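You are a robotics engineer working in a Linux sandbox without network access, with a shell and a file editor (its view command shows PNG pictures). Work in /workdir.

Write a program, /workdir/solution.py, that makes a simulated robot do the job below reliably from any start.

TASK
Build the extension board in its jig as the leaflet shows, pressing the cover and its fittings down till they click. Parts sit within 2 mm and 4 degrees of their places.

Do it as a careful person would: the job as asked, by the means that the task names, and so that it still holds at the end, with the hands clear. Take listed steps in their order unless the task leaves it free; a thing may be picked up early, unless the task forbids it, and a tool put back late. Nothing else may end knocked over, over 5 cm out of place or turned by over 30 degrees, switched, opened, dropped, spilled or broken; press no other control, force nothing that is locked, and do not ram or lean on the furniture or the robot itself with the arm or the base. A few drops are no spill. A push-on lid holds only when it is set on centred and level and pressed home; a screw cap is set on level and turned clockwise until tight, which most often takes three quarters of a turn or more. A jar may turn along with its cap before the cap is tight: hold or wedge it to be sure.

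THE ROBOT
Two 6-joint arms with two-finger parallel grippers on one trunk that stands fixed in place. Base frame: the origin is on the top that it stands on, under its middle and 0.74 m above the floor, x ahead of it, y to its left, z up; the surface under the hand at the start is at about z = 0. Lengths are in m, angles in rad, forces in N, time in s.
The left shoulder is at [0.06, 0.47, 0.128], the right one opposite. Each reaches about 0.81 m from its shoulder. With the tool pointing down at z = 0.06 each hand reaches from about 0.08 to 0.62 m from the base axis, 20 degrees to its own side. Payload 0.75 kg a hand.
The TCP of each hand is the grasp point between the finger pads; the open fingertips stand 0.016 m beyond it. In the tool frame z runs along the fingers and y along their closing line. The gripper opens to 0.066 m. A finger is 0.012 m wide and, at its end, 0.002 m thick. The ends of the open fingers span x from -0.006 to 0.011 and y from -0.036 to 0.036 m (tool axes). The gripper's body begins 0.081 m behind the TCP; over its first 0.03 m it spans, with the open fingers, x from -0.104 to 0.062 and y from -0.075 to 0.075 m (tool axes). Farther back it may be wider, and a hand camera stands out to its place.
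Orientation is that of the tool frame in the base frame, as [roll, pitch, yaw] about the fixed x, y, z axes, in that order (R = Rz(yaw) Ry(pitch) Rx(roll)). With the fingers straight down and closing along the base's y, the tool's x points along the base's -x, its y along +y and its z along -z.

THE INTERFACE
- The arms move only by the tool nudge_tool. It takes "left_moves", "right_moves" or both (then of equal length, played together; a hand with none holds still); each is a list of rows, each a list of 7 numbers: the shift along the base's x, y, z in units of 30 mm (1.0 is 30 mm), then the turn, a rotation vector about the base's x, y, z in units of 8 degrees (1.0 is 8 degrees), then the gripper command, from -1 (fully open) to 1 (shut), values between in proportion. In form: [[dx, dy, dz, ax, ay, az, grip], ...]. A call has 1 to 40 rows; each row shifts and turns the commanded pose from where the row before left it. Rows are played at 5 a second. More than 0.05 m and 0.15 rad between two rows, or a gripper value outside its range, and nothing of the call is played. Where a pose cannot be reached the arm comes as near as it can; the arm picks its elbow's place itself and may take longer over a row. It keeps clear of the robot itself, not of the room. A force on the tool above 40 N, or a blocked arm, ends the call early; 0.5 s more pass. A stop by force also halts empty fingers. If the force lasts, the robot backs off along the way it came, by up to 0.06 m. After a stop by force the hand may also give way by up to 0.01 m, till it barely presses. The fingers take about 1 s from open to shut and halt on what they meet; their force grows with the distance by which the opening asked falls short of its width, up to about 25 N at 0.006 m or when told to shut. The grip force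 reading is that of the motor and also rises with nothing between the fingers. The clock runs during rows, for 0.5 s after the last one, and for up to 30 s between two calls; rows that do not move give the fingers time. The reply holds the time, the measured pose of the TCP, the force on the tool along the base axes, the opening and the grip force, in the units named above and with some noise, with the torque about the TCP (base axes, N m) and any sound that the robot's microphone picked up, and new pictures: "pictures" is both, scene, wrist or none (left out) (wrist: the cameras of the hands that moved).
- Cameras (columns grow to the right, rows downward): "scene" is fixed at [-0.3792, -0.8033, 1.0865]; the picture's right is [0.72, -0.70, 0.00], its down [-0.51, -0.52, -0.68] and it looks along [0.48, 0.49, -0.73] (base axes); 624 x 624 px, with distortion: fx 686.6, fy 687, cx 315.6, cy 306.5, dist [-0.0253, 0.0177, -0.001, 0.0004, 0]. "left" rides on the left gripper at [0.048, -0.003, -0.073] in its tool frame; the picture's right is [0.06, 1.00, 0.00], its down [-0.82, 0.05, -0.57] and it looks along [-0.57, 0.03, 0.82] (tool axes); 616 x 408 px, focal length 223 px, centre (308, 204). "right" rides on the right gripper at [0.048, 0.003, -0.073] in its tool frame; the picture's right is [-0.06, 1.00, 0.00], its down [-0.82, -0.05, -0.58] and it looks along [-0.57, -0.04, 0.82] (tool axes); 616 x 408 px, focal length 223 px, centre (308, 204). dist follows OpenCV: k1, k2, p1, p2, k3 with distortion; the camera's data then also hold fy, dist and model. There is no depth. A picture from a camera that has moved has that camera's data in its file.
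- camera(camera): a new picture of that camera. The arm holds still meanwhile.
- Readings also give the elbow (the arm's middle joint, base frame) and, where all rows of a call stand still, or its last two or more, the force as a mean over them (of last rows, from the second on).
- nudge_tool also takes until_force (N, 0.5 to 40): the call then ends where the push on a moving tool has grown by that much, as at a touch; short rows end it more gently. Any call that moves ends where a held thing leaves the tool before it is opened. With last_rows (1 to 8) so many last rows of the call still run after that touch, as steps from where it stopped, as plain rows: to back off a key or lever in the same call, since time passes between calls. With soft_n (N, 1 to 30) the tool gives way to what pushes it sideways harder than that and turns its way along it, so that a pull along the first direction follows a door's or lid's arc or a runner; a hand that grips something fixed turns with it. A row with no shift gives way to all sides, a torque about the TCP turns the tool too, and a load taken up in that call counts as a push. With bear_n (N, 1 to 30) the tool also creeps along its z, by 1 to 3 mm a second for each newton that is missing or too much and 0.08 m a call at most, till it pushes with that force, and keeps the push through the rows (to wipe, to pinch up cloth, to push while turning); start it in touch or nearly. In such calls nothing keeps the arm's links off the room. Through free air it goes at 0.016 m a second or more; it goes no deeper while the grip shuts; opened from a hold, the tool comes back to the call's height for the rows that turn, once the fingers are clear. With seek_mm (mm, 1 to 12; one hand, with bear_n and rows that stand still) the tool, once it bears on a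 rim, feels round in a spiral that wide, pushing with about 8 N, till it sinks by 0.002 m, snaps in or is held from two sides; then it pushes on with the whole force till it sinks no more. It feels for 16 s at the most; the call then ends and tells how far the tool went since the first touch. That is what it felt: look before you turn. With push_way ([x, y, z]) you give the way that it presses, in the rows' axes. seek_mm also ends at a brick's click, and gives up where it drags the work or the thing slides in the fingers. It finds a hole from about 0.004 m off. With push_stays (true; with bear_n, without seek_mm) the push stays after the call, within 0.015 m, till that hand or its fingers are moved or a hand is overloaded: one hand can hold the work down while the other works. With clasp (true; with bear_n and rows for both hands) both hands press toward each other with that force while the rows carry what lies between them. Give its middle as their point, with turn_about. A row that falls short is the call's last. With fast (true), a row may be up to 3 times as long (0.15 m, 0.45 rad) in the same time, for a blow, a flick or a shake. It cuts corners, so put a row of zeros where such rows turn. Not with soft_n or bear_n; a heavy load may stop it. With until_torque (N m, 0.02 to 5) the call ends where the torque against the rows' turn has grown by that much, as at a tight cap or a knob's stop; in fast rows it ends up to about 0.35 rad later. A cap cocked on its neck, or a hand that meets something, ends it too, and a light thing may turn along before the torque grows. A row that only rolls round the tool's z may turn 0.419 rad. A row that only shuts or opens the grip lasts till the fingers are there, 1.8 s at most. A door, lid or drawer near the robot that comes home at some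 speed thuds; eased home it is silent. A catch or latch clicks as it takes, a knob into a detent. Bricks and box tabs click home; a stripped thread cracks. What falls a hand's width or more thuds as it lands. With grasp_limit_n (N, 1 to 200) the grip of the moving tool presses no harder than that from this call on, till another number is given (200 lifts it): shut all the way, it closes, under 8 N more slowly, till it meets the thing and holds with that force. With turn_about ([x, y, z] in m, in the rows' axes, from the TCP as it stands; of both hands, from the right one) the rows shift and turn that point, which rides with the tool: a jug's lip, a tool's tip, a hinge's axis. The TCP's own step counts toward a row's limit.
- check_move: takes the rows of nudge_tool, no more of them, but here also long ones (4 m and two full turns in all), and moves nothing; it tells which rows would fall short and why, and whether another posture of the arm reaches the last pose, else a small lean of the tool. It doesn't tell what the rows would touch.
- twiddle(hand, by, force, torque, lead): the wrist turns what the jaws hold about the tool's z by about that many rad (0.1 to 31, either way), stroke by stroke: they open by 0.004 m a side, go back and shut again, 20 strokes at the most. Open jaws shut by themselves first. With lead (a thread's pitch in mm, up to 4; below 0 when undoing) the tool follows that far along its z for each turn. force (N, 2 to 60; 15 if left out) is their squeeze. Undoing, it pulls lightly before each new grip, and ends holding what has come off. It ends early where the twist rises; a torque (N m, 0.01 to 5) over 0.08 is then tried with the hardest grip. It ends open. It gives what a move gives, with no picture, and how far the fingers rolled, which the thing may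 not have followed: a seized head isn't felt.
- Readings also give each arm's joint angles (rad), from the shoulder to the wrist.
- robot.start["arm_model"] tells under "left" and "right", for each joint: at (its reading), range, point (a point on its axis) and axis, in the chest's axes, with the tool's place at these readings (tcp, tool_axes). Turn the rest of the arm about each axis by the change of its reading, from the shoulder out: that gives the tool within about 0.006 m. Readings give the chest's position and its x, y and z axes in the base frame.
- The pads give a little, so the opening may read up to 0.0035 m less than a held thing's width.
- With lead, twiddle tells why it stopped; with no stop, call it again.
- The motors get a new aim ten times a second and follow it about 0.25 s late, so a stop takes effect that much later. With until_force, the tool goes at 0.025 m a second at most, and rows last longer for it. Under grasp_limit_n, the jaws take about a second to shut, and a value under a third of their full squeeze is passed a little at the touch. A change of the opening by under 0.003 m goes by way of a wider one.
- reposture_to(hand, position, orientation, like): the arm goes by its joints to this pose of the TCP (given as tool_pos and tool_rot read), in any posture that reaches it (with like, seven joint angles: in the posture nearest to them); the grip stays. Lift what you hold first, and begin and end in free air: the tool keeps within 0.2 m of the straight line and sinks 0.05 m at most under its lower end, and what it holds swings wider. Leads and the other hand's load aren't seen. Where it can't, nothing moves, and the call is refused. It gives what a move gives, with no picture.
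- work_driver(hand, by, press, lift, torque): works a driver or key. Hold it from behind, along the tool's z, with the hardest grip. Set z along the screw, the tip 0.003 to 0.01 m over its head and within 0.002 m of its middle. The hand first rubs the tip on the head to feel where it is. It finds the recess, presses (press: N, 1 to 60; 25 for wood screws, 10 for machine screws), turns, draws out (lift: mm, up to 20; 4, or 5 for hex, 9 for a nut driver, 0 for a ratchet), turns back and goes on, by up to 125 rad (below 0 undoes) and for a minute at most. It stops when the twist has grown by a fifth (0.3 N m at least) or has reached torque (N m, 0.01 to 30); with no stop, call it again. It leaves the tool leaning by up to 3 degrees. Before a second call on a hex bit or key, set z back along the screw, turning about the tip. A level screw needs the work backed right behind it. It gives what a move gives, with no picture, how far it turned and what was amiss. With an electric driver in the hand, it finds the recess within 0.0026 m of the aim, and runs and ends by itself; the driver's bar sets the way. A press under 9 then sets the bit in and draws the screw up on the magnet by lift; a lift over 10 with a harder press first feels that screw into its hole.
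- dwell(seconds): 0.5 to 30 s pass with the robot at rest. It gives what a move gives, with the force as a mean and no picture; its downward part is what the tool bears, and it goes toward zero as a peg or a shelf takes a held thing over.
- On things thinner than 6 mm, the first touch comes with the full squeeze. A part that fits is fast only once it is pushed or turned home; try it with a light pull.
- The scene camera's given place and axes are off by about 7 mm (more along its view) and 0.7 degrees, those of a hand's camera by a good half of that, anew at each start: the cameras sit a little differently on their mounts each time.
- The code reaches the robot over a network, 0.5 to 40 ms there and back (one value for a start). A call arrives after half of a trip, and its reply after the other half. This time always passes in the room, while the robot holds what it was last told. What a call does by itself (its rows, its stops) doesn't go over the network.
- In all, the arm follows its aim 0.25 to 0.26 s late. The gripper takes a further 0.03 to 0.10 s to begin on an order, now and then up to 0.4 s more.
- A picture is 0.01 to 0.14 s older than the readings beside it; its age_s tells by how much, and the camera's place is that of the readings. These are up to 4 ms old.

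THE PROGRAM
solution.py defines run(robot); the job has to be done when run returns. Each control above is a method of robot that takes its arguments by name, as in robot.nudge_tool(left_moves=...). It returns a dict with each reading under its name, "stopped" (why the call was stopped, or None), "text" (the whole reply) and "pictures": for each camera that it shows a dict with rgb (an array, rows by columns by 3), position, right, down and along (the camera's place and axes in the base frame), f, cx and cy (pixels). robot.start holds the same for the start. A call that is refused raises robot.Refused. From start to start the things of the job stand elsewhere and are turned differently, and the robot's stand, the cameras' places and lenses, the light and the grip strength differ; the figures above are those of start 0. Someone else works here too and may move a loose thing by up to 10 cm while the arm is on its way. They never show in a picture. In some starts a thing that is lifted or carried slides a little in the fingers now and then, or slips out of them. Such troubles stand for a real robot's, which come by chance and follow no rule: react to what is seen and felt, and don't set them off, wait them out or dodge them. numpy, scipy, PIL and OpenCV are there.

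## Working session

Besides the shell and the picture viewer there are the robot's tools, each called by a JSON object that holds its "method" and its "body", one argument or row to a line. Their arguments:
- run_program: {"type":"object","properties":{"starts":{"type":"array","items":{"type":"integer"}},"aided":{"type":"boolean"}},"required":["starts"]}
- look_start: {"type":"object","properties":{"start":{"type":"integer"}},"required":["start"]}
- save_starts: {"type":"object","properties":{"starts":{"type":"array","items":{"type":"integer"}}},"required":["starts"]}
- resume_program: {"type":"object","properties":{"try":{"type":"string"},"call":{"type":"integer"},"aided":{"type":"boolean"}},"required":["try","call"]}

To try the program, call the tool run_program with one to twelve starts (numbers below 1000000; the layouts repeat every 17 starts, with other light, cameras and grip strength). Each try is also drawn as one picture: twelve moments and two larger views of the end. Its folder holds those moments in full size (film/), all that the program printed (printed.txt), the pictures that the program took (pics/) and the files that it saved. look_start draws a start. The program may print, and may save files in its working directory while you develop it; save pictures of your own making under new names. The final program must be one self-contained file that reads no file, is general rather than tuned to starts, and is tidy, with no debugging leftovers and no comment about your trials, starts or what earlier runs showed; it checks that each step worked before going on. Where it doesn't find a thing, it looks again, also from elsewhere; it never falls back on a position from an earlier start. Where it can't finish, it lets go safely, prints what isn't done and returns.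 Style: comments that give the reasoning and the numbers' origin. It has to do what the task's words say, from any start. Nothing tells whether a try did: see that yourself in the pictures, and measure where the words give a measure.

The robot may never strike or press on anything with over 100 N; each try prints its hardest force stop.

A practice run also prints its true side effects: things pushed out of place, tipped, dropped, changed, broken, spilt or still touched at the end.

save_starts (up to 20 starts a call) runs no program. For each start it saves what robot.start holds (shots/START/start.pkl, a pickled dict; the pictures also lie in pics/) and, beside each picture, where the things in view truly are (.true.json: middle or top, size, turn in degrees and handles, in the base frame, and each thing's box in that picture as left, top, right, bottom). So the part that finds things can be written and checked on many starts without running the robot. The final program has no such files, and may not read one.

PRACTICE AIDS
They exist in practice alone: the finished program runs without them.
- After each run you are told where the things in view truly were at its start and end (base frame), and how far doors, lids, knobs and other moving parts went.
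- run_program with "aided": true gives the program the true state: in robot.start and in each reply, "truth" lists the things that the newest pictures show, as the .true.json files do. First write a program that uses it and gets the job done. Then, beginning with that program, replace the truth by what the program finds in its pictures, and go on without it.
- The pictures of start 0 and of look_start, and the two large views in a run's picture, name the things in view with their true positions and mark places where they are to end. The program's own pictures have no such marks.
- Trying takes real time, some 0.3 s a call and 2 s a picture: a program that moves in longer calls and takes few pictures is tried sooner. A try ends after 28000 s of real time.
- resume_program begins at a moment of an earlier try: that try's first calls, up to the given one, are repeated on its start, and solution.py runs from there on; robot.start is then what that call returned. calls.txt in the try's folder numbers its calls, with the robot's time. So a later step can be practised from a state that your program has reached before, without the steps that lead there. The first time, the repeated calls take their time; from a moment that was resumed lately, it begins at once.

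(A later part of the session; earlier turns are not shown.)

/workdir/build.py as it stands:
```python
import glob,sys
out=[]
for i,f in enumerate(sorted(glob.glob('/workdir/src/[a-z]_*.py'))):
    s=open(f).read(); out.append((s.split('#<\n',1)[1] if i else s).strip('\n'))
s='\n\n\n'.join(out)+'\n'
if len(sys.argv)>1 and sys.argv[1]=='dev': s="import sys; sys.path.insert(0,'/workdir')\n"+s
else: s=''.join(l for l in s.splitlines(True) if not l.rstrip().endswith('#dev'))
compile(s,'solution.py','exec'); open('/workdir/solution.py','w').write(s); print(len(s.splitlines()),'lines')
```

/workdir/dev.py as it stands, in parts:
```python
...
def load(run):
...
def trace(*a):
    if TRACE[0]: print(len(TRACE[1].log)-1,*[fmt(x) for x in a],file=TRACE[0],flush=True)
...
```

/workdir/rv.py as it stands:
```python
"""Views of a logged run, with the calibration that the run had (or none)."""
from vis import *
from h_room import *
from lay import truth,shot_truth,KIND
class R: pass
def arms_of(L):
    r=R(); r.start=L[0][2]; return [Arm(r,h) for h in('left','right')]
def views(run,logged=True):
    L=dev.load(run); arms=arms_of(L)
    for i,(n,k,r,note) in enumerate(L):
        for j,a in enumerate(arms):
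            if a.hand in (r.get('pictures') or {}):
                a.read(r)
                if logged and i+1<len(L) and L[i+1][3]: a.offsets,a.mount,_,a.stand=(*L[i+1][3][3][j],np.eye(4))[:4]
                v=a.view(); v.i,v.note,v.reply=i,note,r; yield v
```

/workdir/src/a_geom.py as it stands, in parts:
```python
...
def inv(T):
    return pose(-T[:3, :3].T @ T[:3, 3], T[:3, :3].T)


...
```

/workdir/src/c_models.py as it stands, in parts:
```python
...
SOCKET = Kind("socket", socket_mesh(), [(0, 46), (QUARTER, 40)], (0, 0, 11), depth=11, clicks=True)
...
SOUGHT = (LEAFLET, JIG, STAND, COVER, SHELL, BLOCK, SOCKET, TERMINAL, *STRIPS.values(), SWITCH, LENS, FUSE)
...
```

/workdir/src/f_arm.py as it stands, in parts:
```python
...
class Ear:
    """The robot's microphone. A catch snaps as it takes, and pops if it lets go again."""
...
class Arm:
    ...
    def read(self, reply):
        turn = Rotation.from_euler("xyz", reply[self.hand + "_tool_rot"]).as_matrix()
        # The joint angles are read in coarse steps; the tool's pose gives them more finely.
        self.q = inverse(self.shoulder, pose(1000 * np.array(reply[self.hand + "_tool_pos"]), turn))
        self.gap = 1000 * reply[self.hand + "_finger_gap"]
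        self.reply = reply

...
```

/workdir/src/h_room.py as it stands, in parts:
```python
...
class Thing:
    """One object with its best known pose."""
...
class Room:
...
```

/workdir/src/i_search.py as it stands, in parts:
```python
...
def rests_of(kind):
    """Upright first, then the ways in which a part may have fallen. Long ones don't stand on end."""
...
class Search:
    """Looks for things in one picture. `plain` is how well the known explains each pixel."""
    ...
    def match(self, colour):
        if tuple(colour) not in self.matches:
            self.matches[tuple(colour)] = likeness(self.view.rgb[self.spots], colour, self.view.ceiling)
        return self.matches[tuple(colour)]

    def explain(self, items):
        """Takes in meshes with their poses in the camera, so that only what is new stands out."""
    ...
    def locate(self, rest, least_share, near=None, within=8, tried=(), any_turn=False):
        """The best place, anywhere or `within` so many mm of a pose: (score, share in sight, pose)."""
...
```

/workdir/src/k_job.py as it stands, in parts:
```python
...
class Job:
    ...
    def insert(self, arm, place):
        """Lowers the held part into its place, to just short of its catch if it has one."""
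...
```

```bash
cd /workdir && export OMP_NUM_THREADS=1 && sed -i "s/Arm(r,h) for h/Arm(r,h,Ear()) for h/" rv.py && cat > lf2.py <<'E'
import sys; sys.path.insert(0,'src')
import dev,numpy as np,cv2
from k_job import *
L=dev.load('057_start145')
KINDS={k.name:k for k in SOUGHT}
tiles=[]
for i in (157,159,161,242,270,274):
    n,k,r,note=L[i]
    hand,p=list(r['pictures'].items())[0]
    nxt=L[i+1][3]
    a=0 if hand=='left' else 1
    class R: start=L[0][2]
    arm=Arm(R,hand,Ear()); arm.read(r); arm.offsets,arm.mount,_,arm.stand=nxt[3][a]
    room=Room()
    for nme,T,s in nxt[2]:
        if nme=='socket' and T[0,3]>440: continue
        t=Thing(rests_of(KINDS[nme])[0],T); t.seat=s; room.things.append(t)
    view=arm.view(); s=Search(view,room)
    for t in room.things: s.explain([(t.kind.mesh,inv(view.camera)@t.T)])
    print(i,[(round(sc,2),T is not None and T[:2,3].round().tolist()) for sc,sh,T in (s.locate(rest,0.75) for rest in rests_of(SOCKET))])
    im=cv2.cvtColor(p['rgb'],cv2.COLOR_RGB2BGR).copy(); im[s.blind]=im[s.blind]//2+np.uint8([0,0,100]); tiles.append(im)
cv2.imwrite('/tmp/a.png',np.vstack([np.hstack(tiles[i:i+2]) for i in range(0,len(tiles)-1,2)]))
E
python lf2.py
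```

```text
157 [(np.float64(-0.23), [156.0, -412.0]), (np.float64(0.5), [148.0, -432.0]), (np.float64(0.51), [150.0, -433.0]), (np.float64(0.73), [152.0, -415.0]), (np.float64(0.39), [151.0, -435.0]), (np.float64(0.31), [167.0, -424.0])]
159 [(np.float64(-0.25), [170.0, -20.0]), (np.float64(-0.23), [156.0, -70.0]), (np.float64(-0.16), [165.0, -8.0]), (np.float64(-0.14), [181.0, -102.0]), (np.float64(-0.23), [181.0, -108.0]), (np.float64(-0.22), [151.0, -68.0])]
161 [(np.float64(-0.44), [182.0, -414.0]), (np.float64(-0.16), [185.0, -409.0]), (np.float64(-0.36), [177.0, -416.0]), (np.float64(-0.11), [189.0, -418.0]), (np.float64(-0.19), [188.0, -422.0]), (np.float64(-0.16), [175.0, -378.0])]
242 [(np.float64(-0.32), [253.0, -92.0]), (np.float64(0.0), [253.0, -77.0]), (np.float64(-0.24), [237.0, -79.0]), (np.float64(0.02), [247.0, -116.0]), (np.float64(-0.1), [249.0, -94.0]), (np.float64(-0.09), [245.0, -77.0])]
270 [(0, False), (0, False), (0, False), (0, False), (0, False), (0, False)]
274 [(np.float64(-0.48), [249.0, 185.0]), (0, False), (0, False), (0, False), (0, False), (0, False)]
```

View /tmp/a.png

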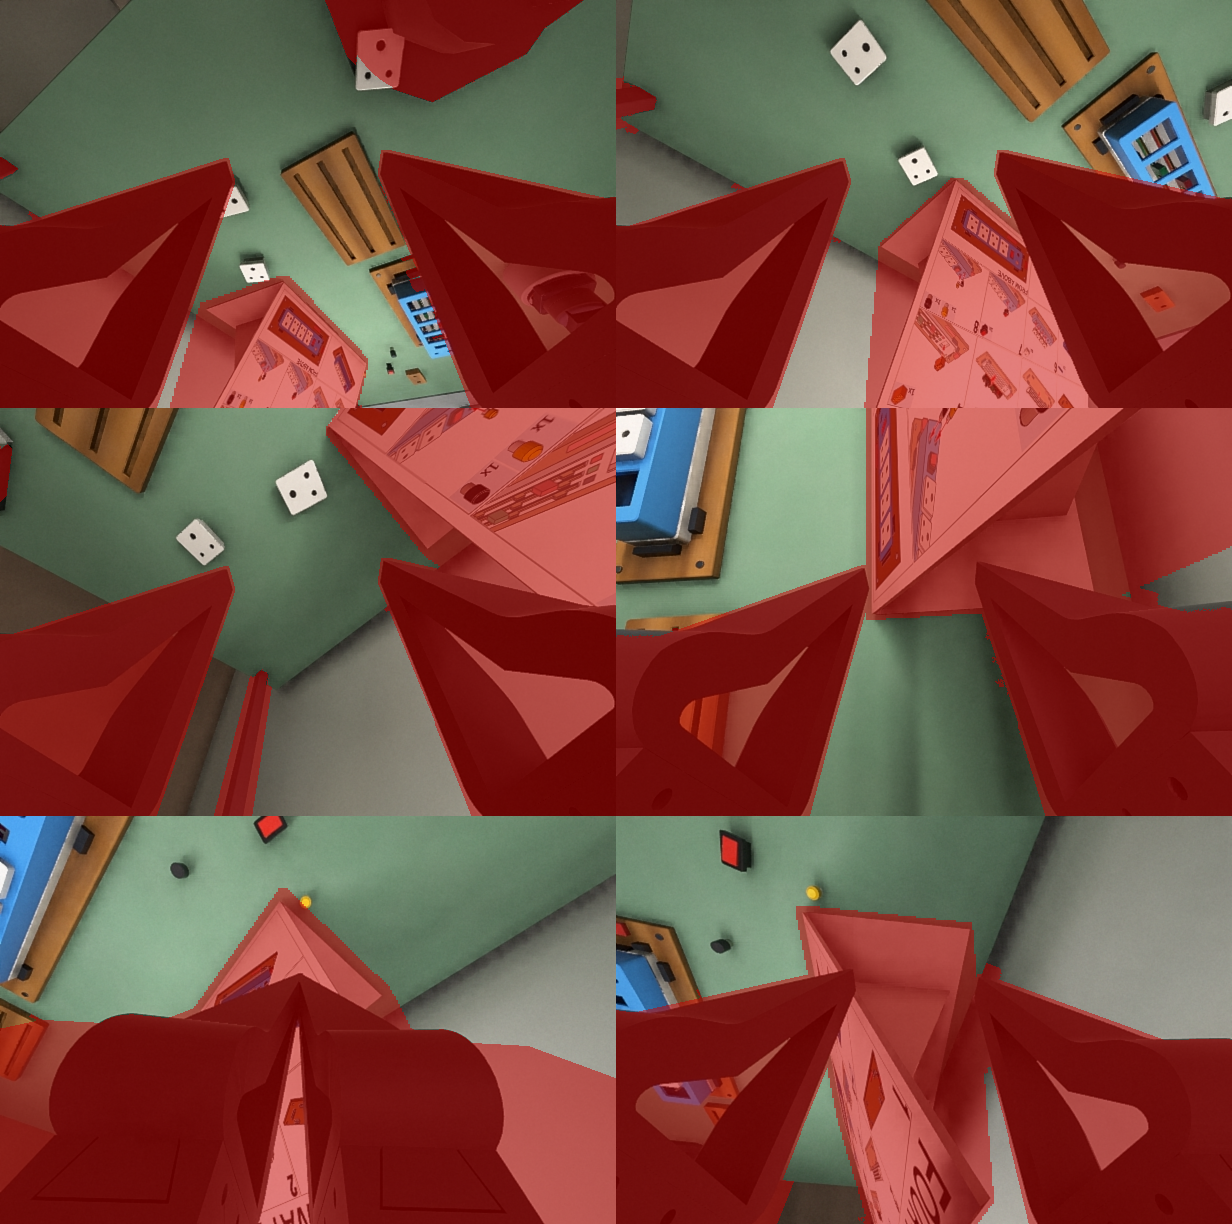

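```bash
cd /workdir && python build.py dev && rm -rf old/src14 && cp -r src old/src14 && cat ev.sh
```

```text
2422 lines
#!/bin/bash
# ev.sh RUNPREFIX : events of each start
for d in /workdir/runs/$1*; do echo "## $(basename $d) $(grep -c '==' $d/trace.txt) steps, last: $(grep '==' $d/trace.txt | tail -1) $(tail -1 $d/trace.txt) $(cat $d/printed.txt | head -2 | cut -c1-150)"; grep -E "^[0-9]+ (EV|lost)|Error|^  File" $d/trace.txt | grep -v "${3:-zzzz}" | cut -c1-150 | head -${2:-14}; done
```

{"method": "run_program", "body": {
  "starts": [147,149,150,151,152,154,155,156,157,158],
  "aided": true
}}

```text
start 147: the program ran to its end; ended at 887 s after 359 calls; force stops 0; side effects: none; picture: runs/058_start147/film.png
truly, at the start (base frame, m): white lower shell middle [0.191, 0.308, 0.011], turned 78.0 degrees; red contact strip middle [0.118, -0.22, 0.012], turned -116.0 degrees; green contact strip middle [0.473, -0.145, 0.012], turned -86.0 degrees; black contact strip middle [0.43, -0.346, 0.012], turned 110.0 degrees; terminal block middle [0.383, 0.266, 0.01], turned 173.0 degrees; blue cover middle [0.405, 0.053, 0.014], turned -92.0 degrees; socket insert middle [0.208, -0.005, 0.01], turned -99.0 degrees; socket insert middle [0.207, -0.2, 0.01], turned 84.0 degrees; socket insert middle [0.327, -0.511, 0.01], turned 96.0 degrees; socket insert middle [0.524, -0.363, 0.01], turned -90.0 degrees; switch module middle [0.137, 0.038, 0.011], turned 108.0 degrees; fuse holder middle [0.397, 0.468, 0.011], turned 28.0 degrees; pilot lens middle [0.48, 0.124, 0.01], turned 8.0 degrees; strip stand middle [0.33, -0.325, 0.006], turned -90.0 degrees; small parts stand middle [0.405, 0.345, 0.007], turned -90.0 degrees; leaflet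 middle [0.614, -0.067, 0.133], turned -88.0 degrees
truly, at the end (base frame, m): white lower shell middle [0.3, -0.023, 0.021], turned -90.0 degrees; blue cover middle [0.3, -0.024, 0.036], turned -90.0 degrees; socket insert middle [0.3, 0.015, 0.049], turned -90.0 degrees; socket insert middle [0.3, -0.031, 0.049], turned -90.0 degrees; socket insert middle [0.3, -0.123, 0.049], turned -90.0 degrees; socket insert middle [0.3, -0.077, 0.049], turned -90.0 degrees; switch module middle [0.301, 0.055, 0.051], turned -90.0 degrees; fuse holder middle [0.287, 0.085, 0.052], turned -180.0 degrees; pilot lens middle [0.314, 0.085, 0.051], turned -106.0 degrees; strip stand middle [0.33, -0.325, 0.006], turned -90.0 degrees; small parts stand middle [0.405, 0.345, 0.007], turned -90.0 degrees; white tray middle [0.235, 0.87, 0.013], turned -90.0 degrees

start 149: the program ran to its end; ended at 987 s after 394 calls; force stops 0; side effects: none; picture: runs/058_start149/film.png
truly, at the start (base frame, m): white lower shell middle [0.306, 0.361, 0.011], turned -85.0 degrees; red contact strip middle [0.347, -0.258, 0.017], turned -91.0 degrees; green contact strip middle [0.38, -0.259, 0.017], turned -91.0 degrees; black contact strip middle [0.511, -0.314, 0.012], turned -83.0 degrees; terminal block middle [0.114, 0.283, 0.01], turned 24.0 degrees; blue cover middle [0.413, 0.042, 0.014], turned 99.0 degrees; socket insert middle [0.106, -0.294, 0.01], turned 104.0 degrees; socket insert middle [0.144, -0.121, 0.01], turned 175.0 degrees; socket insert middle [0.36, -0.458, 0.01], turned -172.0 degrees; socket insert middle [0.186, -0.206, 0.01], turned 150.0 degrees; switch module middle [0.161, 0.323, 0.011], turned 155.0 degrees; fuse holder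 middle [0.38, 0.47, 0.011], turned -70.0 degrees; pilot lens middle [0.593, 0.331, 0.01], turned 34.0 degrees; strip stand middle [0.347, -0.258, 0.006], turned -91.0 degrees; leaflet middle [0.58, 0.025, 0.133], turned -91.0 degrees; small parts stand middle [0.405, 0.395, 0.007], turned -90.0 degrees
truly, at the end (base frame, m): white lower shell middle [0.3, 0.027, 0.021], turned -90.0 degrees; blue cover middle [0.3, 0.025, 0.036], turned -90.0 degrees; socket insert middle [0.3, 0.018, 0.049], turned -90.0 degrees; socket insert middle [0.3, -0.074, 0.049], turned -90.0 degrees; socket insert middle [0.3, 0.064, 0.049], turned -89.0 degrees; socket insert middle [0.3, -0.028, 0.049], turned -90.0 degrees; switch module middle [0.3, 0.104, 0.05], turned -90.0 degrees; fuse holder middle [0.286, 0.134, 0.052], turned -55.0 degrees; pilot lens middle [0.313, 0.134, 0.051], turned -18.0 degrees; small parts stand middle [0.405, 0.395, 0.007], turned -90.0 degrees; strip stand middle [0.347, -0.258, 0.006], turned -91.0 degrees

start 150: the program ran to its end; ended at 907 s after 378 calls; force stops 0; side effects: none; picture: runs/058_start150/film.png
truly, at the start (base frame, m): white lower shell middle [0.231, 0.391, 0.011], turned -77.0 degrees; red contact strip middle [0.423, -0.228, 0.012], turned -91.0 degrees; green contact strip middle [0.519, -0.47, 0.012], turned -102.0 degrees; black contact strip middle [0.166, -0.315, 0.012], turned 73.0 degrees; terminal block middle [0.433, 0.305, 0.01], turned 178.0 degrees; blue cover middle [0.404, 0.024, 0.014], turned -87.0 degrees; socket insert middle [0.226, 0.023, 0.01], turned -173.0 degrees; socket insert middle [0.135, -0.075, 0.01], turned 120.0 degrees; socket insert middle [0.355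, -0.484, 0.01], turned -17.0 degrees; socket insert middle [0.607, -0.269, 0.01], turned -31.0 degrees; switch module middle [0.181, 0.131, 0.011], turned -66.0 degrees; fuse holder middle [0.353, 0.482, 0.011], turned -171.0 degrees; pilot lens middle [0.161, 0.216, 0.01], turned -111.0 degrees; leaflet middle [0.586, 0.118, 0.133], turned -88.0 degrees; small parts stand middle [0.405, 0.395, 0.007], turned -90.0 degrees; strip stand middle [0.33, -0.275, 0.006], turned -90.0 degrees
truly, at the end (base frame, m): white lower shell middle [0.3, 0.027, 0.021], turned -90.0 degrees; blue cover middle [0.3, 0.026, 0.036], turned -90.0 degrees; socket insert middle [0.3, -0.027, 0.049], turned -90.0 degrees; socket insert middle [0.3, -0.073, 0.049], turned -90.0 degrees; socket insert middle [0.3, 0.019, 0.049], turned -90.0 degrees; socket insert middle [0.3, 0.065, 0.049], turned -90.0 degrees; switch module middle [0.3, 0.105, 0.05], turned -90.0 degrees; fuse holder middle [0.286, 0.135, 0.052], turned 161.0 degrees; pilot lens middle [0.313, 0.135, 0.051], turned 28.0 degrees; small parts stand middle [0.405, 0.395, 0.007], turned -90.0 degrees; strip stand middle [0.33, -0.275, 0.006], turned -90.0 degrees

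start 151: the program ran to its end; ended at 874 s after 351 calls; force stops 0; side effects: none; picture: runs/058_start151/film.png
truly, at the start (base frame, m): white lower shell middle [0.154, 0.092, 0.011], turned 79.0 degrees; red contact strip middle [0.28, -0.325, 0.017], turned -90.0 degrees; green contact strip middle [0.137, -0.314, 0.012], turned -136.0 degrees; black contact strip middle [0.412, -0.52, 0.012], turned -156.0 degrees; terminal block middle [0.409, 0.161, 0.01], turned 70.0 degrees; blue cover middle [0.378, -0.008, 0.014], turned -80.0 degrees; socket insert middle [0.379, -0.259, 0.01], turned -89.0 degrees; socket insert middle [0.455, -0.338, 0.01], turned -148.0 degrees; socket insert middle [0.282, -0.474, 0.01], turned 109.0 degrees; socket insert middle [0.547, -0.379, 0.01], turned -2.0 degrees; switch module middle [0.323, 0.488, 0.011], turned -160.0 degrees; fuse holder middle [0.349, 0.153, 0.011], turned -163.0 degrees; pilot lens middle [0.075, 0.316, 0.01], turned -32.0 degrees; strip stand middle [0.28, -0.325, 0.006], turned -90.0 degrees; leaflet middle [0.557, -0.03, 0.133], turned -87.0 degrees; small parts stand middle [0.355, 0.345, 0.007], turned -90.0 degrees
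truly, at the end (base frame, m): white lower shell middle [0.25, -0.023, 0.021], turned -90.0 degrees; blue cover middle [0.25, -0.025, 0.036], turned -90.0 degrees; socket insert middle [0.25, -0.124, 0.049], turned -91.0 degrees; socket insert middle [0.25, -0.078, 0.049], turned -90.0 degrees; socket insert middle [0.25, -0.032, 0.049], turned -90.0 degrees; socket insert middle [0.25, 0.014, 0.049], turned -90.0 degrees; switch module middle [0.251, 0.054, 0.051], turned -90.0 degrees; fuse holder middle [0.237, 0.084, 0.052], turned -64.0 degrees; pilot lens middle [0.264, 0.084, 0.051], turned -71.0 degrees; small parts stand middle [0.355, 0.345, 0.007], turned -90.0 degrees; strip stand middle [0.279, -0.325, 0.006], turned -90.0 degrees

start 152: the program ran to its end; ended at 1033 s after 425 calls; force stops 0; side effects: none; picture: runs/058_start152/film.png
truly, at the start (base frame, m): white lower shell middle [0.338, 0.358, 0.011], turned -91.0 degrees; red contact strip middle [0.339, -0.282, 0.017], turned -72.0 degrees; green contact strip middle [0.37, -0.271, 0.017], turned -72.0 degrees; black contact strip middle [0.308, -0.292, 0.017], turned -72.0 degrees; terminal block middle [0.592, 0.355, 0.01], turned 106.0 degrees; blue cover middle [0.446, 0.001, 0.014], turned -92.0 degrees; socket insert middle [0.145, -0.107, 0.01], turned -130.0 degrees; socket insert middle [0.553, -0.195, 0.01], turned -11.0 degrees; socket insert middle [0.606, -0.401, 0.01], turned 34.0 degrees; socket insert middle [0.284, -0.452, 0.01], turned 39.0 degrees; switch module middle [0.456, 0.347, 0.011], turned 27.0 degrees; fuse holder middle [0.384, 0.192, 0.011], turned 7.0 degrees; pilot lens middle [0.148, 0.242, 0.01], turned 136.0 degrees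; strip stand middle [0.339, -0.282, 0.006], turned -72.0 degrees; leaflet middle [0.605, 0.097, 0.133], turned -89.0 degrees; small parts stand middle [0.405, 0.395, 0.007], turned -90.0 degrees
truly, at the end (base frame, m): white lower shell middle [0.3, 0.027, 0.021], turned -90.0 degrees; blue cover middle [0.3, 0.025, 0.036], turned -90.0 degrees; socket insert middle [0.3, -0.074, 0.049], turned -90.0 degrees; socket insert middle [0.299, 0.064, 0.049], turned -90.0 degrees; socket insert middle [0.3, 0.018, 0.049], turned -90.0 degrees; socket insert middle [0.3, -0.028, 0.049], turned -90.0 degrees; switch module middle [0.3, 0.104, 0.051], turned -90.0 degrees; fuse holder middle [0.286, 0.134, 0.052], turned -62.0 degrees; pilot lens middle [0.313, 0.134, 0.051], turned -91.0 degrees; small parts stand middle [0.405, 0.395, 0.007], turned -90.0 degrees; strip stand middle [0.334, -0.284, 0.006], turned -72.0 degrees

start 154: the program ran to its end; ended at 912 s after 370 calls; force stops 0; side effects: none; picture: runs/058_start154/film.png
truly, at the start (base frame, m): white lower shell middle [0.228, 0.229, 0.011], turned -116.0 degrees; red contact strip middle [0.316, -0.316, 0.017], turned -89.0 degrees; green contact strip middle [0.393, -0.354, 0.012], turned 93.0 degrees; black contact strip middle [0.497, -0.498, 0.012], turned 150.0 degrees; terminal block middle [0.292, 0.477, 0.01], turned 24.0 degrees; blue cover middle [0.392, -0.065, 0.014], turned -92.0 degrees; socket insert middle [0.131, -0.222, 0.01], turned -117.0 degrees; socket insert middle [0.451, -0.305, 0.01], turned -19.0 degrees; socket insert middle [0.565, -0.265, 0.01], turned 15.0 degrees; socket insert middle [0.517, -0.398, 0.01], turned -16.0 degrees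; switch module middle [0.484, 0.473, 0.011], turned -37.0 degrees; fuse holder middle [0.361, 0.17, 0.011], turned 16.0 degrees; pilot lens middle [0.484, 0.428, 0.01], turned -2.0 degrees; strip stand middle [0.316, -0.316, 0.006], turned -89.0 degrees; leaflet middle [0.569, 0.009, 0.133], turned -92.0 degrees; small parts stand middle [0.405, 0.345, 0.007], turned -90.0 degrees
truly, at the end (base frame, m): white lower shell middle [0.3, -0.024, 0.021], turned -90.0 degrees; blue cover middle [0.3, -0.025, 0.036], turned -90.0 degrees; socket insert middle [0.3, -0.124, 0.049], turned -90.0 degrees; socket insert middle [0.3, -0.078, 0.049], turned -90.0 degrees; socket insert middle [0.3, 0.014, 0.049], turned -90.0 degrees; socket insert middle [0.3, -0.032, 0.049], turned -90.0 degrees; switch module middle [0.3, 0.054, 0.051], turned -88.0 degrees; fuse holder middle [0.286, 0.084, 0.052], turned 93.0 degrees; pilot lens middle [0.313, 0.084, 0.051], turned 179.0 degrees; strip stand middle [0.315, -0.316, 0.006], turned -89.0 degrees; small parts stand middle [0.405, 0.345, 0.007], turned -90.0 degrees

start 155: the program ran to its end; ended at 903 s after 365 calls; force stops 0; side effects: none; picture: runs/058_start155/film.png
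truly, at the start (base frame, m): white lower shell middle [0.222, 0.299, 0.011], turned -101.0 degrees; red contact strip middle [0.371, -0.49, 0.012], turned -21.0 degrees; green contact strip middle [0.363, -0.275, 0.017], turned -90.0 degrees; black contact strip middle [0.085, -0.266, 0.012], turned 75.0 degrees; terminal block middle [0.201, 0.082, 0.01], turned 115.0 degrees; blue cover middle [0.435, -0.025, 0.014], turned -96.0 degrees; socket insert middle [0.094, -0.072, 0.01], turned 169.0 degrees; socket insert middle [0.425, -0.224, 0.01], turned 89.0 degrees; socket insert middle [0.61, -0.306, 0.01], turned 98.0 degrees; socket insert middle [0.555, -0.24, 0.01], turned -107.0 degrees; switch module middle [0.512, 0.389, 0.011], turned 26.0 degrees; fuse holder middle [0.365, 0.176, 0.011], turned 136.0 degrees; pilot lens middle [0.343, 0.264, 0.01], turned 51.0 degrees; strip stand middle [0.33, -0.275, 0.006], turned -90.0 degrees; leaflet middle [0.617, 0.042, 0.133], turned -89.0 degrees; small parts stand middle [0.405, 0.395, 0.007], turned -90.0 degrees
truly, at the end (base frame, m): white lower shell middle [0.3, 0.027, 0.021], turned -90.0 degrees; blue cover middle [0.3, 0.025, 0.036], turned -90.0 degrees; socket insert middle [0.3, 0.064, 0.049], turned -90.0 degrees; socket insert middle [0.3, -0.074, 0.049], turned -90.0 degrees; socket insert middle [0.3, -0.028, 0.049], turned -90.0 degrees; socket insert middle [0.3, 0.018, 0.049], turned -90.0 degrees; switch module middle [0.301, 0.104, 0.051], turned -90.0 degrees; fuse holder middle [0.287, 0.134, 0.052], turned -62.0 degrees; pilot lens middle [0.314, 0.134, 0.051], turned 162.0 degrees; strip stand middle [0.328, -0.275, 0.006], turned -90.0 degrees

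start 156: the program ran to its end; ended at 891 s after 363 calls; force stops 0; side effects: none; picture: runs/058_start156/film.png
truly, at the start (base frame, m): white lower shell middle [0.333, 0.354, 0.011], turned -88.0 degrees; red contact strip middle [0.33, -0.275, 0.017], turned -90.0 degrees; green contact strip middle [0.363, -0.275, 0.017], turned -90.0 degrees; black contact strip middle [0.129, -0.244, 0.012], turned 106.0 degrees; terminal block middle [0.127, 0.169, 0.01], turned 163.0 degrees; blue cover middle [0.411, -0.019, 0.014], turned 96.0 degrees; socket insert middle [0.588, -0.245, 0.01], turned -81.0 degrees; socket insert middle [0.323, -0.439, 0.01], turned 41.0 degrees; socket insert middle [0.361, -0.522, 0.01], turned 166.0 degrees; socket insert middle [0.583, -0.335, 0.01], turned 47.0 degrees; switch module middle [0.401, 0.23, 0.011], turned 166.0 degrees; fuse holder middle [0.173, 0.264, 0.011], turned -30.0 degrees; pilot lens middle [0.408, 0.328, 0.01], turned 3.0 degrees; strip stand middle [0.33, -0.275, 0.006], turned -90.0 degrees; leaflet middle [0.621, 0.138, 0.133], turned -90.0 degrees; small parts stand middle [0.405, 0.395, 0.007], turned -90.0 degrees
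truly, at the end (base frame, m): white lower shell middle [0.3, 0.027, 0.021], turned -90.0 degrees; blue cover middle [0.3, 0.026, 0.036], turned -90.0 degrees; socket insert middle [0.3, 0.065, 0.049], turned -90.0 degrees; socket insert middle [0.3, -0.027, 0.049], turned -90.0 degrees; socket insert middle [0.3, -0.073, 0.049], turned -90.0 degrees; socket insert middle [0.3, 0.019, 0.049], turned -90.0 degrees; switch module middle [0.301, 0.105, 0.05], turned -90.0 degrees; fuse holder middle [0.287, 0.134, 0.052], turned -23.0 degrees; pilot lens middle [0.314, 0.135, 0.051], turned 165.0 degrees; strip stand middle [0.328, -0.275, 0.006], turned -90.0 degrees

start 157: the program ran to its end; ended at 1017 s after 392 calls; force stops 0; side effects: none; picture: runs/058_start157/film.png
truly, at the start (base frame, m): white lower shell middle [0.155, 0.265, 0.011], turned -115.0 degrees; red contact strip middle [0.168, -0.335, 0.012], turned -130.0 degrees; green contact strip middle [0.303, -0.547, 0.012], turned -174.0 degrees; black contact strip middle [0.473, -0.174, 0.012], turned 98.0 degrees; terminal block middle [0.288, 0.138, 0.01], turned 163.0 degrees; blue cover middle [0.407, -0.067, 0.014], turned -92.0 degrees; socket insert middle [0.178, -0.13, 0.01], turned 94.0 degrees; socket insert middle [0.521, -0.36, 0.01], turned 37.0 degrees; socket insert middle [0.471, -0.579, 0.01], turned -73.0 degrees; socket insert middle [0.601, -0.423, 0.01], turned -172.0 degrees; switch module middle [0.477, 0.327, 0.011], turned -57.0 degrees; fuse holder middle [0.337, 0.171, 0.011], turned 70.0 degrees; pilot lens middle [0.237, -0.012, 0.01], turned 112.0 degrees; strip stand middle [0.33, -0.375, 0.006], turned -90.0 degrees; small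 parts stand middle [0.405, 0.295, 0.007], turned -90.0 degrees; leaflet middle [0.613, -0.038, 0.133], turned -92.0 degrees
truly, at the end (base frame, m): white lower shell middle [0.3, -0.073, 0.021], turned -90.0 degrees; blue cover middle [0.3, -0.075, 0.036], turned -90.0 degrees; socket insert middle [0.3, -0.128, 0.049], turned -90.0 degrees; socket insert middle [0.3, -0.082, 0.049], turned -90.0 degrees; socket insert middle [0.301, -0.174, 0.049], turned -90.0 degrees; socket insert middle [0.3, -0.036, 0.049], turned -90.0 degrees; switch module middle [0.3, 0.004, 0.05], turned -90.0 degrees; fuse holder middle [0.286, 0.034, 0.052], turned 140.0 degrees; pilot lens middle [0.313, 0.034, 0.051], turned 179.0 degrees; strip stand middle [0.33, -0.375, 0.006], turned -90.0 degrees; small parts stand middle [0.405, 0.295, 0.007], turned -90.0 degrees

start 158: the program ran to its end; ended at 886 s after 362 calls; force stops 0; side effects: none; picture: runs/058_start158/film.png
truly, at the start (base frame, m): white lower shell middle [0.331, 0.301, 0.011], turned -93.0 degrees; red contact strip middle [0.134, -0.303, 0.012], turned 90.0 degrees; green contact strip middle [0.363, -0.375, 0.017], turned -90.0 degrees; black contact strip middle [0.421, -0.517, 0.012], turned 180.0 degrees; terminal block middle [0.519, 0.222, 0.01], turned -2.0 degrees; blue cover middle [0.429, -0.075, 0.014], turned 86.0 degrees; socket insert middle [0.545, -0.38, 0.01], turned 5.0 degrees; socket insert middle [0.434, -0.278, 0.01], turned -86.0 degrees; socket insert middle [0.451, -0.381, 0.01], turned 62.0 degrees; socket insert middle [0.506, -0.564, 0.01], turned -86.0 degrees; switch module middle [0.199, 0.234, 0.011], turned -130.0 degrees; fuse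 holder middle [0.207, 0.136, 0.011], turned -52.0 degrees; pilot lens middle [0.524, 0.336, 0.01], turned -61.0 degrees; leaflet middle [0.601, -0.04, 0.133], turned -87.0 degrees; strip stand middle [0.33, -0.375, 0.006], turned -90.0 degrees; small parts stand middle [0.405, 0.295, 0.007], turned -90.0 degrees
truly, at the end (base frame, m): white lower shell middle [0.3, -0.073, 0.021], turned -90.0 degrees; blue cover middle [0.3, -0.074, 0.036], turned -90.0 degrees; socket insert middle [0.3, -0.035, 0.049], turned -90.0 degrees; socket insert middle [0.299, -0.173, 0.049], turned -90.0 degrees; socket insert middle [0.299, -0.127, 0.049], turned -90.0 degrees; socket insert middle [0.299, -0.081, 0.049], turned -90.0 degrees; switch module middle [0.3, 0.005, 0.05], turned -90.0 degrees; fuse holder middle [0.286, 0.035, 0.052], turned 167.0 degrees; pilot lens middle [0.313, 0.035, 0.051], turned -101.0 degrees; strip stand middle [0.328, -0.375, 0.006], turned -90.0 degrees; small parts stand middle [0.405, 0.295, 0.007], turned -90.0 degrees
```

```bash
cd /workdir && export OMP_NUM_THREADS=1 && bash ev.sh 058 30 "adrift\|EV seek\|EV slid\|EV eased\|overlap"; cat fin.py | head -30; python fin.py 058 2>&1 | tail -14 | cut -c1-220
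```

```text
## 058_start147 15 steps, last: 358 == end 879.00 359 end 73.28 
16 lost socket -0.11 1.00 [164.1 193.8 0.0]
16 lost socket -0.09 1.00 [171.8 243.9 0.0]
24 lost socket -0.09 1.00 [225.9 416.1 0.0]
24 lost socket -0.11 1.00 [201.1 375.2 0.0]
## 058_start149 17 steps, last: 393 == end 982.70 394 end 83.84 
93 EV setback black strip carry the right arm was stopped in row 7 (right hand): the held thing left the tool; the commanded pose is now the measured 
156 EV setback cover lift the left arm was stopped in row 6 (left hand): the held thing left the tool; the commanded pose is now the measured one
## 058_start150 15 steps, last: 377 == end 903.00 378 end 66.63 
## 058_start151 16 steps, last: 350 == end 866.20 351 end 70.94 
266 lost switch -0.60 1.00 [324.6 489.3 0.0]
266 EV setback switch side the switch is not where it was
## 058_start152 23 steps, last: 424 == end 1025.60 425 end 90.30 
117 EV setback terminal block hover the terminal block is not where it was
121 EV setback terminal block hover the terminal block is not where it was
127 EV setback terminal block hover the terminal block is not where it was
131 EV setback terminal block hover the terminal block is not where it was
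135 EV setback terminal block hover the terminal block is not where it was
139 EV setback terminal block hover the terminal block is not where it was
145 EV setback terminal block hover the terminal block is not where it was
219 lost socket -0.58 1.00 [558.3 -194.4 0.0]
219 EV setback socket hover the socket is not where it was
## 058_start154 15 steps, last: 369 == end 904.80 370 end 71.96 
## 058_start155 15 steps, last: 364 == end 898.30 365 end 66.68 
## 058_start156 16 steps, last: 362 == end 887.00 363 end 77.36 
335 lost fuse holder -0.59 1.00 [176.2 263.6 0.0]
335 EV setback fuse holder hover the fuse holder is not where it was
## 058_start157 16 steps, last: 391 == end 1009.40 392 end 83.53 
234 lost socket -0.60 1.00 [186.0 -127.4 0.0]
234 EV setback socket close the socket is not where it was
## 058_start158 16 steps, last: 361 == end 878.50 362 end 68.95 
235 lost socket -0.59 1.00 [439.1 -274.0 0.0]
235 EV setback socket close the socket is not where it was
"""fin.py PREFIX: true state of the inner parts when last seen, relative to nominal; turn of the parts"""
import sys,glob; from rv import *
NOM={'red contact strip':(-16,-30,26),'green contact strip':(0,-30,26),'black contact strip':(16,-30,26),'terminal block':(0,92,24)}
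for d in sorted(glob.glob('runs/'+sys.argv[1]+'*')):
    L=dev.load(d[5:]); last={}
    for i,(n,k,r,note) in enumerate(L):
        for t in r.get('truth') or (): last[t['name']]=(i,t)
    if not last: continue
    jig=np.array(last['blue cover'][1]['centre'][:2])*1000; jig=np.array([round(jig[0]/50)*50,round((jig[1]-25)/50)*50+25,0])
    print(d[5:],'  '.join('%s@%d %s y%d t%d'%(n[0],last[n][0],(np.array(last[n][1]['centre'])*1000-jig-NOM[n]).round().astype(int).tolist(),last[n][1]['yaw'],last[n][1]['tilt']) for n in NOM))
058_start147 r@359 [0, 1, 0] y-90 t0  g@359 [0, 1, 0] y90 t0  b@359 [0, 1, 0] y-90 t0  t@359 [1, 1, 0] y90 t0
058_start149 r@394 [0, 0, 0] y-90 t0  g@394 [0, 1, 0] y-90 t0  b@394 [0, 1, 0] y-90 t0  t@394 [0, 0, 0] y-90 t0
058_start150 r@378 [-1, 1, 0] y-90 t0  g@378 [-1, 1, 0] y90 t0  b@378 [0, 1, 0] y-90 t0  t@378 [-1, 1, 0] y90 t0
058_start151 r@351 [0, 1, 0] y-90 t0  g@351 [0, 0, 0] y-90 t0  b@351 [0, 1, 0] y-90 t0  t@351 [1, 1, 0] y90 t0
058_start152 r@425 [-1, 0, 0] y-90 t0  g@425 [-1, 0, 0] y-90 t0  b@425 [-1, 0, 0] y-90 t0  t@425 [-1, 0, 0] y-90 t0
058_start154 r@370 [0, 0, 0] y-90 t0  g@370 [0, 0, 0] y90 t0  b@370 [0, 0, 0] y-90 t0  t@370 [0, 0, 0] y-90 t0
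058_start155 r@365 [0, 0, 0] y-90 t0  g@365 [1, 0, 0] y-90 t0  b@365 [0, 0, 0] y-90 t0  t@365 [0, 0, 0] y-90 t0
058_start156 r@363 [0, 1, 0] y-90 t0  g@363 [1, 0, 0] y-90 t0  b@363 [1, 0, 0] y-90 t0  t@363 [1, 0, 0] y91 t0
058_start157 r@392 [0, 1, 0] y-90 t0  g@392 [0, 1, 0] y-90 t0  b@392 [0, 1, 0] y-90 t0  t@392 [0, 1, 0] y90 t0
058_start158 r@362 [-1, 1, 0] y-90 t0  g@362 [-1, 1, 0] y-90 t0  b@362 [-1, 1, 0] y-90 t0  t@362 [-1, 0, 0] y90 t0
```

```bash
cd /workdir && export OMP_NUM_THREADS=1 && awk '$1>=112 && $1<=150' runs/058_start152/trace.txt | grep -i "terminal\|==" | cut -c1-170 | head -70; python - <<'E'
import dev,numpy as np,cv2
L=dev.load('058_start152'); T=[]
for i in range(113,150):
    r=L[i][2]
    if r.get('pictures') and len(T)<12:
        im=cv2.resize(cv2.cvtColor(list(r['pictures'].values())[0]['rgb'],cv2.COLOR_RGB2BGR),(462,306),interpolation=cv2.INTER_AREA); cv2.putText(im,str(i)+' '+L[i][3][1],(3,14),0,.5,(0,255,255),1); T.append(im)
    if i in(113,117,130,149): print(i,[t['centre'] for t in r['truth'] if t['name']=='terminal block'])
cv2.imwrite('/tmp/a.png',np.vstack([np.hstack(T[i:i+3]) for i in range(0,12,3)]))
E
```

```text
115 == terminal block 139.20
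115 plan terminal block left 7.54 48 [596.1 355.4 0.0] [-11.2 0.0 -23.4 0.0 30.0 0.0] [302.8 116.0 14.1]
117 reject terminal block 0 0.64 0.18 123 11.96 [594.2 354.9 0.0]
117 EV setback terminal block hover the terminal block is not where it was
117 == terminal block 331.00
119 reject terminal block 0 0.63 0.20 112 2.11 [593.7 352.8 0.0]
119 reject terminal block 0 0.63 0.20 112 2.11 [593.7 352.8 0.0]
119 reject terminal block 0 0.63 0.20 112 2.11 [593.7 352.8 0.0]
120 fit terminal block 0 0.74 0.39 106 4.03 [594.3 353.8 0.0]
120 new terminal block 0 1.18 [594.6 353.5 0.1]
120 plan terminal block left 7.95 48 [594.6 353.5 -0.0] [-11.2 0.0 -23.4 0.0 30.0 0.0] [302.8 116.0 14.1]
121 reject terminal block 0 0.65 0.20 122 6.29 [594.8 354.3 0.0]
121 EV setback terminal block hover the terminal block is not where it was
121 == terminal block 340.00
123 reject terminal block 0 0.66 0.21 111 2.26 [593.9 352.8 0.0]
123 reject terminal block 0 0.66 0.21 111 2.26 [593.9 352.8 0.0]
123 reject terminal block 0 0.66 0.21 111 2.26 [593.9 352.8 0.0]
124 fit terminal block 0 0.74 0.41 107 4.24 [594.6 354.4 0.0]
124 new terminal block 0 1.20 [594.7 353.7 0.1]
124 plan terminal block left 10.75 48 [594.7 353.7 0.0] [-11.2 0.0 -23.4 0.0 30.0 0.0] [302.8 116.0 14.1]
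125 fit terminal block 0 0.65 0.21 123 6.59 [594.0 354.3 0.0]
125 plan terminal block left 9.75 48 [594.3 353.6 0.0] [-11.2 0.0 -23.4 0.0 30.0 0.0] [302.8 116.0 14.1]
126 reject terminal block 0 0.65 0.17 171 8.85 [594.4 354.2 0.0]
126 plan terminal block left 9.75 48 [594.3 353.6 0.0] [-11.2 0.0 -23.4 0.0 30.0 0.0] [302.8 116.0 14.1]
127 reject terminal block 0 0.67 0.21 122 8.88 [594.6 354.2 0.0]
127 EV setback terminal block hover the terminal block is not where it was
127 == terminal block 353.60
129 reject terminal block 0 0.65 0.21 111 2.25 [594.5 353.8 0.0]
129 reject terminal block 0 0.65 0.21 111 2.25 [594.5 353.8 0.0]
129 reject terminal block 0 0.65 0.21 111 2.25 [594.5 353.8 0.0]
130 fit terminal block 0 0.74 0.43 106 4.39 [594.9 353.6 0.0]
130 new terminal block 0 1.22 [594.6 353.7 0.1]
130 plan terminal block left 18.35 48 [594.6 353.7 0.0] [-11.2 0.0 -23.4 0.0 30.0 0.0] [302.8 116.0 14.1]
131 reject terminal block 0 0.63 0.21 121 6.67 [595.1 354.4 0.0]
131 EV setback terminal block hover the terminal block is not where it was
131 == terminal block 362.60
133 reject terminal block 0 0.67 0.21 110 2.25 [594.4 352.8 0.0]
133 reject terminal block 0 0.67 0.21 110 2.25 [594.4 352.8 0.0]
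133 reject terminal block 0 0.67 0.21 110 2.25 [594.4 352.8 0.0]
134 fit terminal block 0 0.73 0.43 106 4.48 [594.7 353.7 0.0]
134 new terminal block 0 1.21 [594.7 353.7 0.1]
134 plan terminal block left 33.15 48 [594.7 353.8 0.0] [-11.2 0.0 -23.4 0.0 30.0 0.0] [302.8 116.0 14.1]
135 reject terminal block 0 0.64 0.20 123 6.67 [594.7 354.6 0.0]
135 EV setback terminal block hover the terminal block is not where it was
135 == terminal block 371.80
137 reject terminal block 0 0.65 0.18 112 1.88 [594.9 354.3 0.0]
137 reject terminal block 0 0.65 0.18 112 1.88 [594.9 354.3 0.0]
137 reject terminal block 0 0.65 0.18 112 1.88 [594.9 354.3 0.0]
138 fit terminal block 0 0.74 0.42 106 4.33 [595.1 353.3 0.0]
138 new terminal block 0 1.21 [594.8 353.6 0.1]
138 plan terminal block left 57.55 48 [594.8 353.6 0.0] [11.2 0.0 -23.4 46.6 0.0 -173.9] [302.8 116.0 14.1]
139 reject terminal block 0 0.63 0.20 123 2.24 [594.6 354.6 0.0]
139 EV setback terminal block hover the terminal block is not where it was
139 == terminal block 382.00
141 reject terminal block 0 0.64 0.21 113 2.20 [593.9 353.0 0.0]
141 reject terminal block 0 0.64 0.21 113 2.20 [593.9 353.0 0.0]
141 reject terminal block 0 0.64 0.21 113 2.20 [593.9 353.0 0.0]
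142 fit terminal block 0 0.73 0.42 106 4.33 [594.6 354.1 0.0]
142 new terminal block 0 1.20 [594.4 353.9 0.1]
142 plan terminal block left 93.95 48 [594.3 353.9 0.0] [-11.2 0.0 -23.4 0.0 30.0 0.0] [302.8 116.0 14.1]
143 fit terminal block 0 0.66 0.21 123 6.71 [594.3 354.7 0.0]
143 plan terminal block left 92.95 48 [594.3 354.0 -0.0] [-11.2 0.0 -23.4 0.0 30.0 0.0] [302.8 116.0 14.1]
144 reject terminal block 0 0.65 0.20 169 2.56 [594.0 353.0 0.0]
144 plan terminal block left 92.95 48 [594.3 354.0 -0.0] [-11.2 0.0 -23.4 0.0 30.0 0.0] [302.8 116.0 14.1]
145 reject terminal block 0 0.65 0.20 123 8.97 [594.7 354.6 0.0]
145 EV setback terminal block hover the terminal block is not where it was
145 == terminal block 397.10
147 reject terminal block 0 0.66 0.22 111 2.34 [594.7 354.6 0.0]
147 reject terminal block 0 0.66 0.22 111 2.34 [594.7 354.6 0.0]
147 reject terminal block 0 0.66 0.22 111 2.34 [594.7 354.6 0.0]
113 [[0.592, 0.355, 0.01]]
117 [[0.592, 0.355, 0.01]]
130 [[0.592, 0.355, 0.01]]
149 [[0.592, 0.355, 0.01]]
```

View /tmp/a.png

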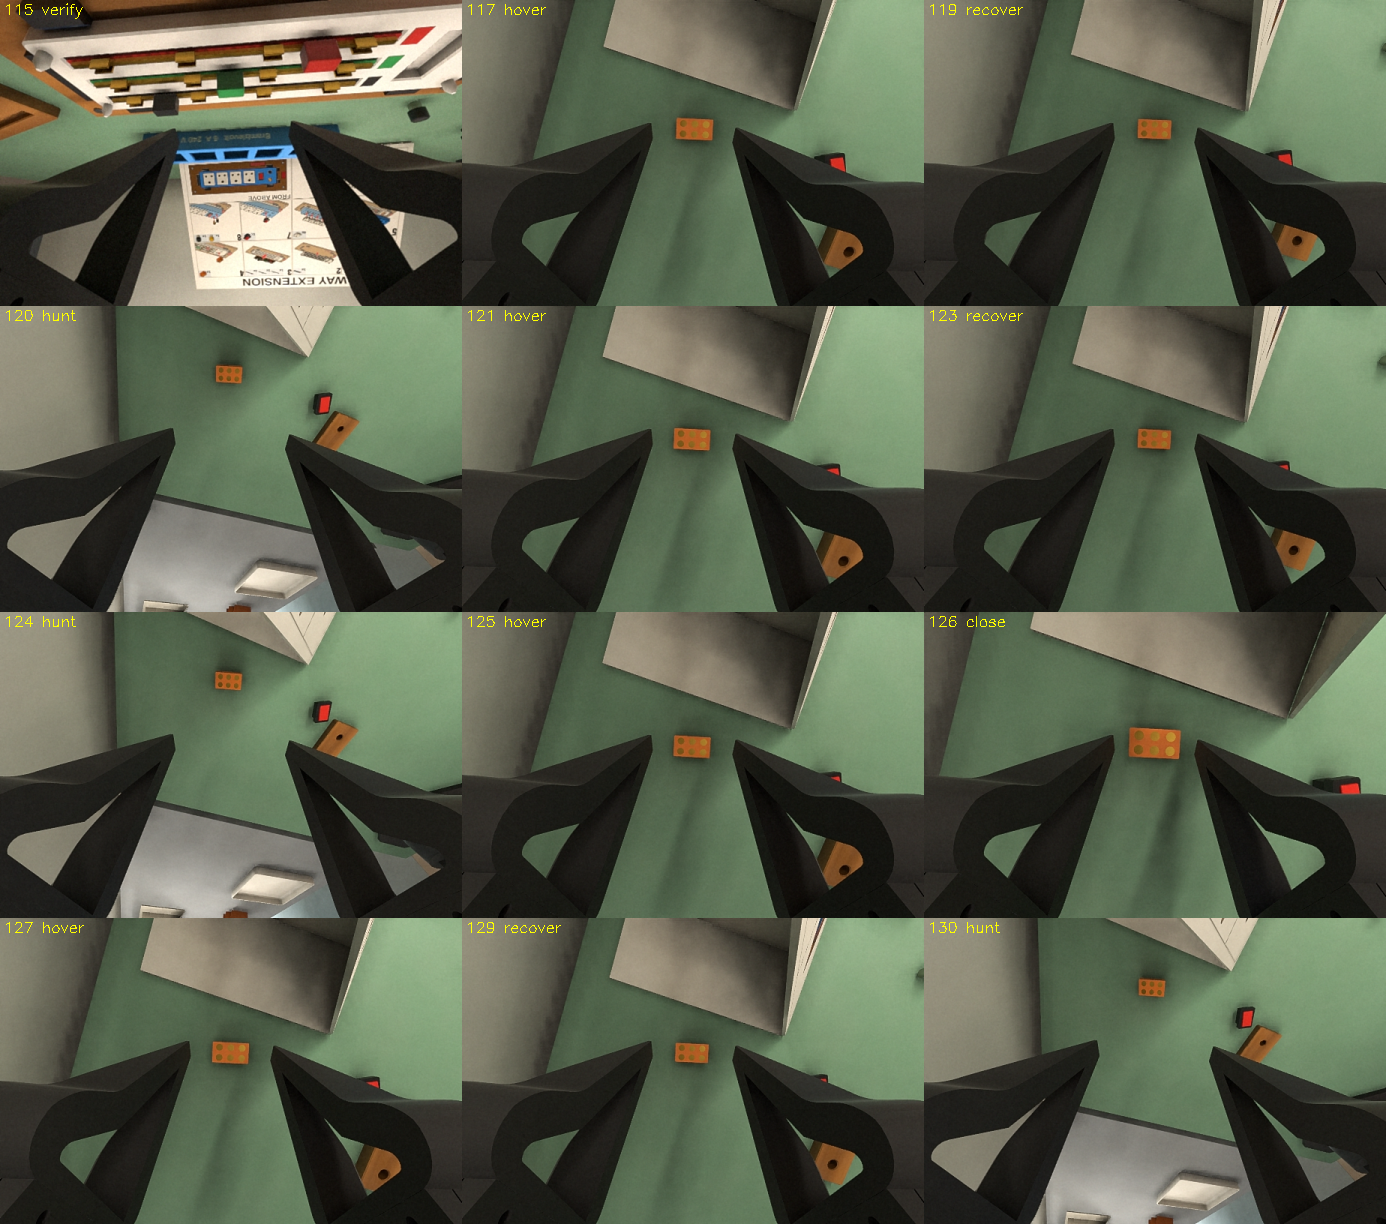

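```bash
cd /workdir && export OMP_NUM_THREADS=1 && cat > qs.py <<'E'
"""quality/score of true and false appraisals by kind, from aided traces"""
import glob,re,pickle,collections,numpy as np,dev,os
rows=[]
for d in sorted(glob.glob('runs/04[0-9]_*')+glob.glob('runs/05[0-9]_*')):
    if not os.path.exists(d+'/log.pkl'): continue
    L=pickle.load(open(d+'/log.pkl','rb'))
    if not L[0][2].get('truth'): continue
    for line in open(d+'/trace.txt'):
        m=re.match(r'(\d+) (fit|reject) (.+?) (\d) (\S+) (\S+) (\d+) (\S+) \[(.*)\]',line)
        if not m: continue
        i=int(m[1]); name=m[3]; p=np.array(m[9].split(),float)
        ts=[t for t in L[i][2].get('truth') or () if t['name']==dev.NAMES.get(name,name)]
        if not ts or name in('leaflet','jig'): continue
        t=min(ts,key=lambda t:np.linalg.norm(1000*np.array(t['centre'][:2])-p[:2])); dist=np.linalg.norm(1000*np.array(t['centre'][:2])-p[:2])
        rows.append((name,m[2],int(m[4]),float(m[5]),float(m[6]),int(m[7]),dist,t['tilt'],L[i][3][1] if L[i][3] else '',d[5:],i))
pickle.dump(rows,open('/tmp/qs.pkl','wb'))
E
python qs.py; python - <<'E'
import pickle,numpy as np,collections
rows=pickle.load(open('/tmp/qs.pkl','rb'))
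for name in sorted({r[0] for r in rows}):
    T=[r for r in rows if r[0]==name and r[2]==0 and r[6]<10 and r[7]<5 and r[8] in('hover','close','side') and r[3]>0.4]
    F=[r for r in rows if r[0]==name and r[6]>30]
    q=np.array([r[4] for r in T]); s=np.array([r[3] for r in T])
    if len(T): print('%-18s true n=%d q'%(name,len(T)),np.percentile(q,[0,1,5,50]).round(2),'score',np.percentile(s,[1,5,50]).round(2),'rej',sum(r[1]=='reject' for r in T),'| false n=%d'%len(F),'score>.55:',sum(r[3]>.55 for r in F), 'of which q>.12:',sum(r[3]>.55 and r[4]>.12 for r in F))
print([r[2:] for r in rows if r[0]=='terminal block' and r[6]>30 and r[3]>0.45][:20])
print([(r[3],r[4],r[9]) for r in rows if r[0]=='terminal block' and r[2]==0 and r[6]<10 and r[7]<5 and r[4]<0.3 and '152' not in r[9]])
E
```

```text
black strip        true n=144 q [0.22 0.25 0.27 0.41] score [0.43 0.46 0.6 ] rej 6 | false n=45 score>.55: 3 of which q>.12: 3
cover              true n=197 q [0.35 0.37 0.4  0.53] score [0.45 0.55 0.8 ] rej 0 | false n=110 score>.55: 84 of which q>.12: 54
fuse holder        true n=287 q [0.18 0.21 0.45 0.7 ] score [0.44 0.53 0.91] rej 9 | false n=1165 score>.55: 320 of which q>.12: 206
green strip        true n=156 q [0.2  0.21 0.26 0.37] score [0.46 0.49 0.58] rej 0 | false n=10 score>.55: 0 of which q>.12: 0
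pilot lens         true n=302 q [0.3  0.3  0.36 0.54] score [0.59 0.67 0.81] rej 0 | false n=71 score>.55: 4 of which q>.12: 3
red strip          true n=134 q [0.21 0.24 0.29 0.43] score [0.5  0.55 0.63] rej 0 | false n=88 score>.55: 0 of which q>.12: 0
shell              true n=121 q [0.32 0.43 0.47 0.63] score [0.82 0.86 0.93] rej 0 | false n=252 score>.55: 58 of which q>.12: 41
small parts stand  true n=105 q [0.37 0.38 0.41 0.52] score [0.66 0.69 0.81] rej 0 | false n=415 score>.55: 16 of which q>.12: 2
socket             true n=693 q [0.3  0.42 0.5  0.7 ] score [0.65 0.72 0.92] rej 0 | false n=1203 score>.55: 433 of which q>.12: 306
strip stand        true n=320 q [0.21 0.23 0.3  0.55] score [0.46 0.57 0.73] rej 1 | false n=283 score>.55: 9 of which q>.12: 9
switch             true n=281 q [0.17 0.35 0.39 0.59] score [0.44 0.5  0.71] rej 2 | false n=549 score>.55: 5 of which q>.12: 3
terminal block     true n=151 q [0.16 0.18 0.2  0.53] score [0.5  0.6  0.79] rej 11 | false n=54 score>.55: 0 of which q>.12: 0
[]
[(0.69, 0.21, '043_start203'), (0.71, 0.27, '056_start135')]
```

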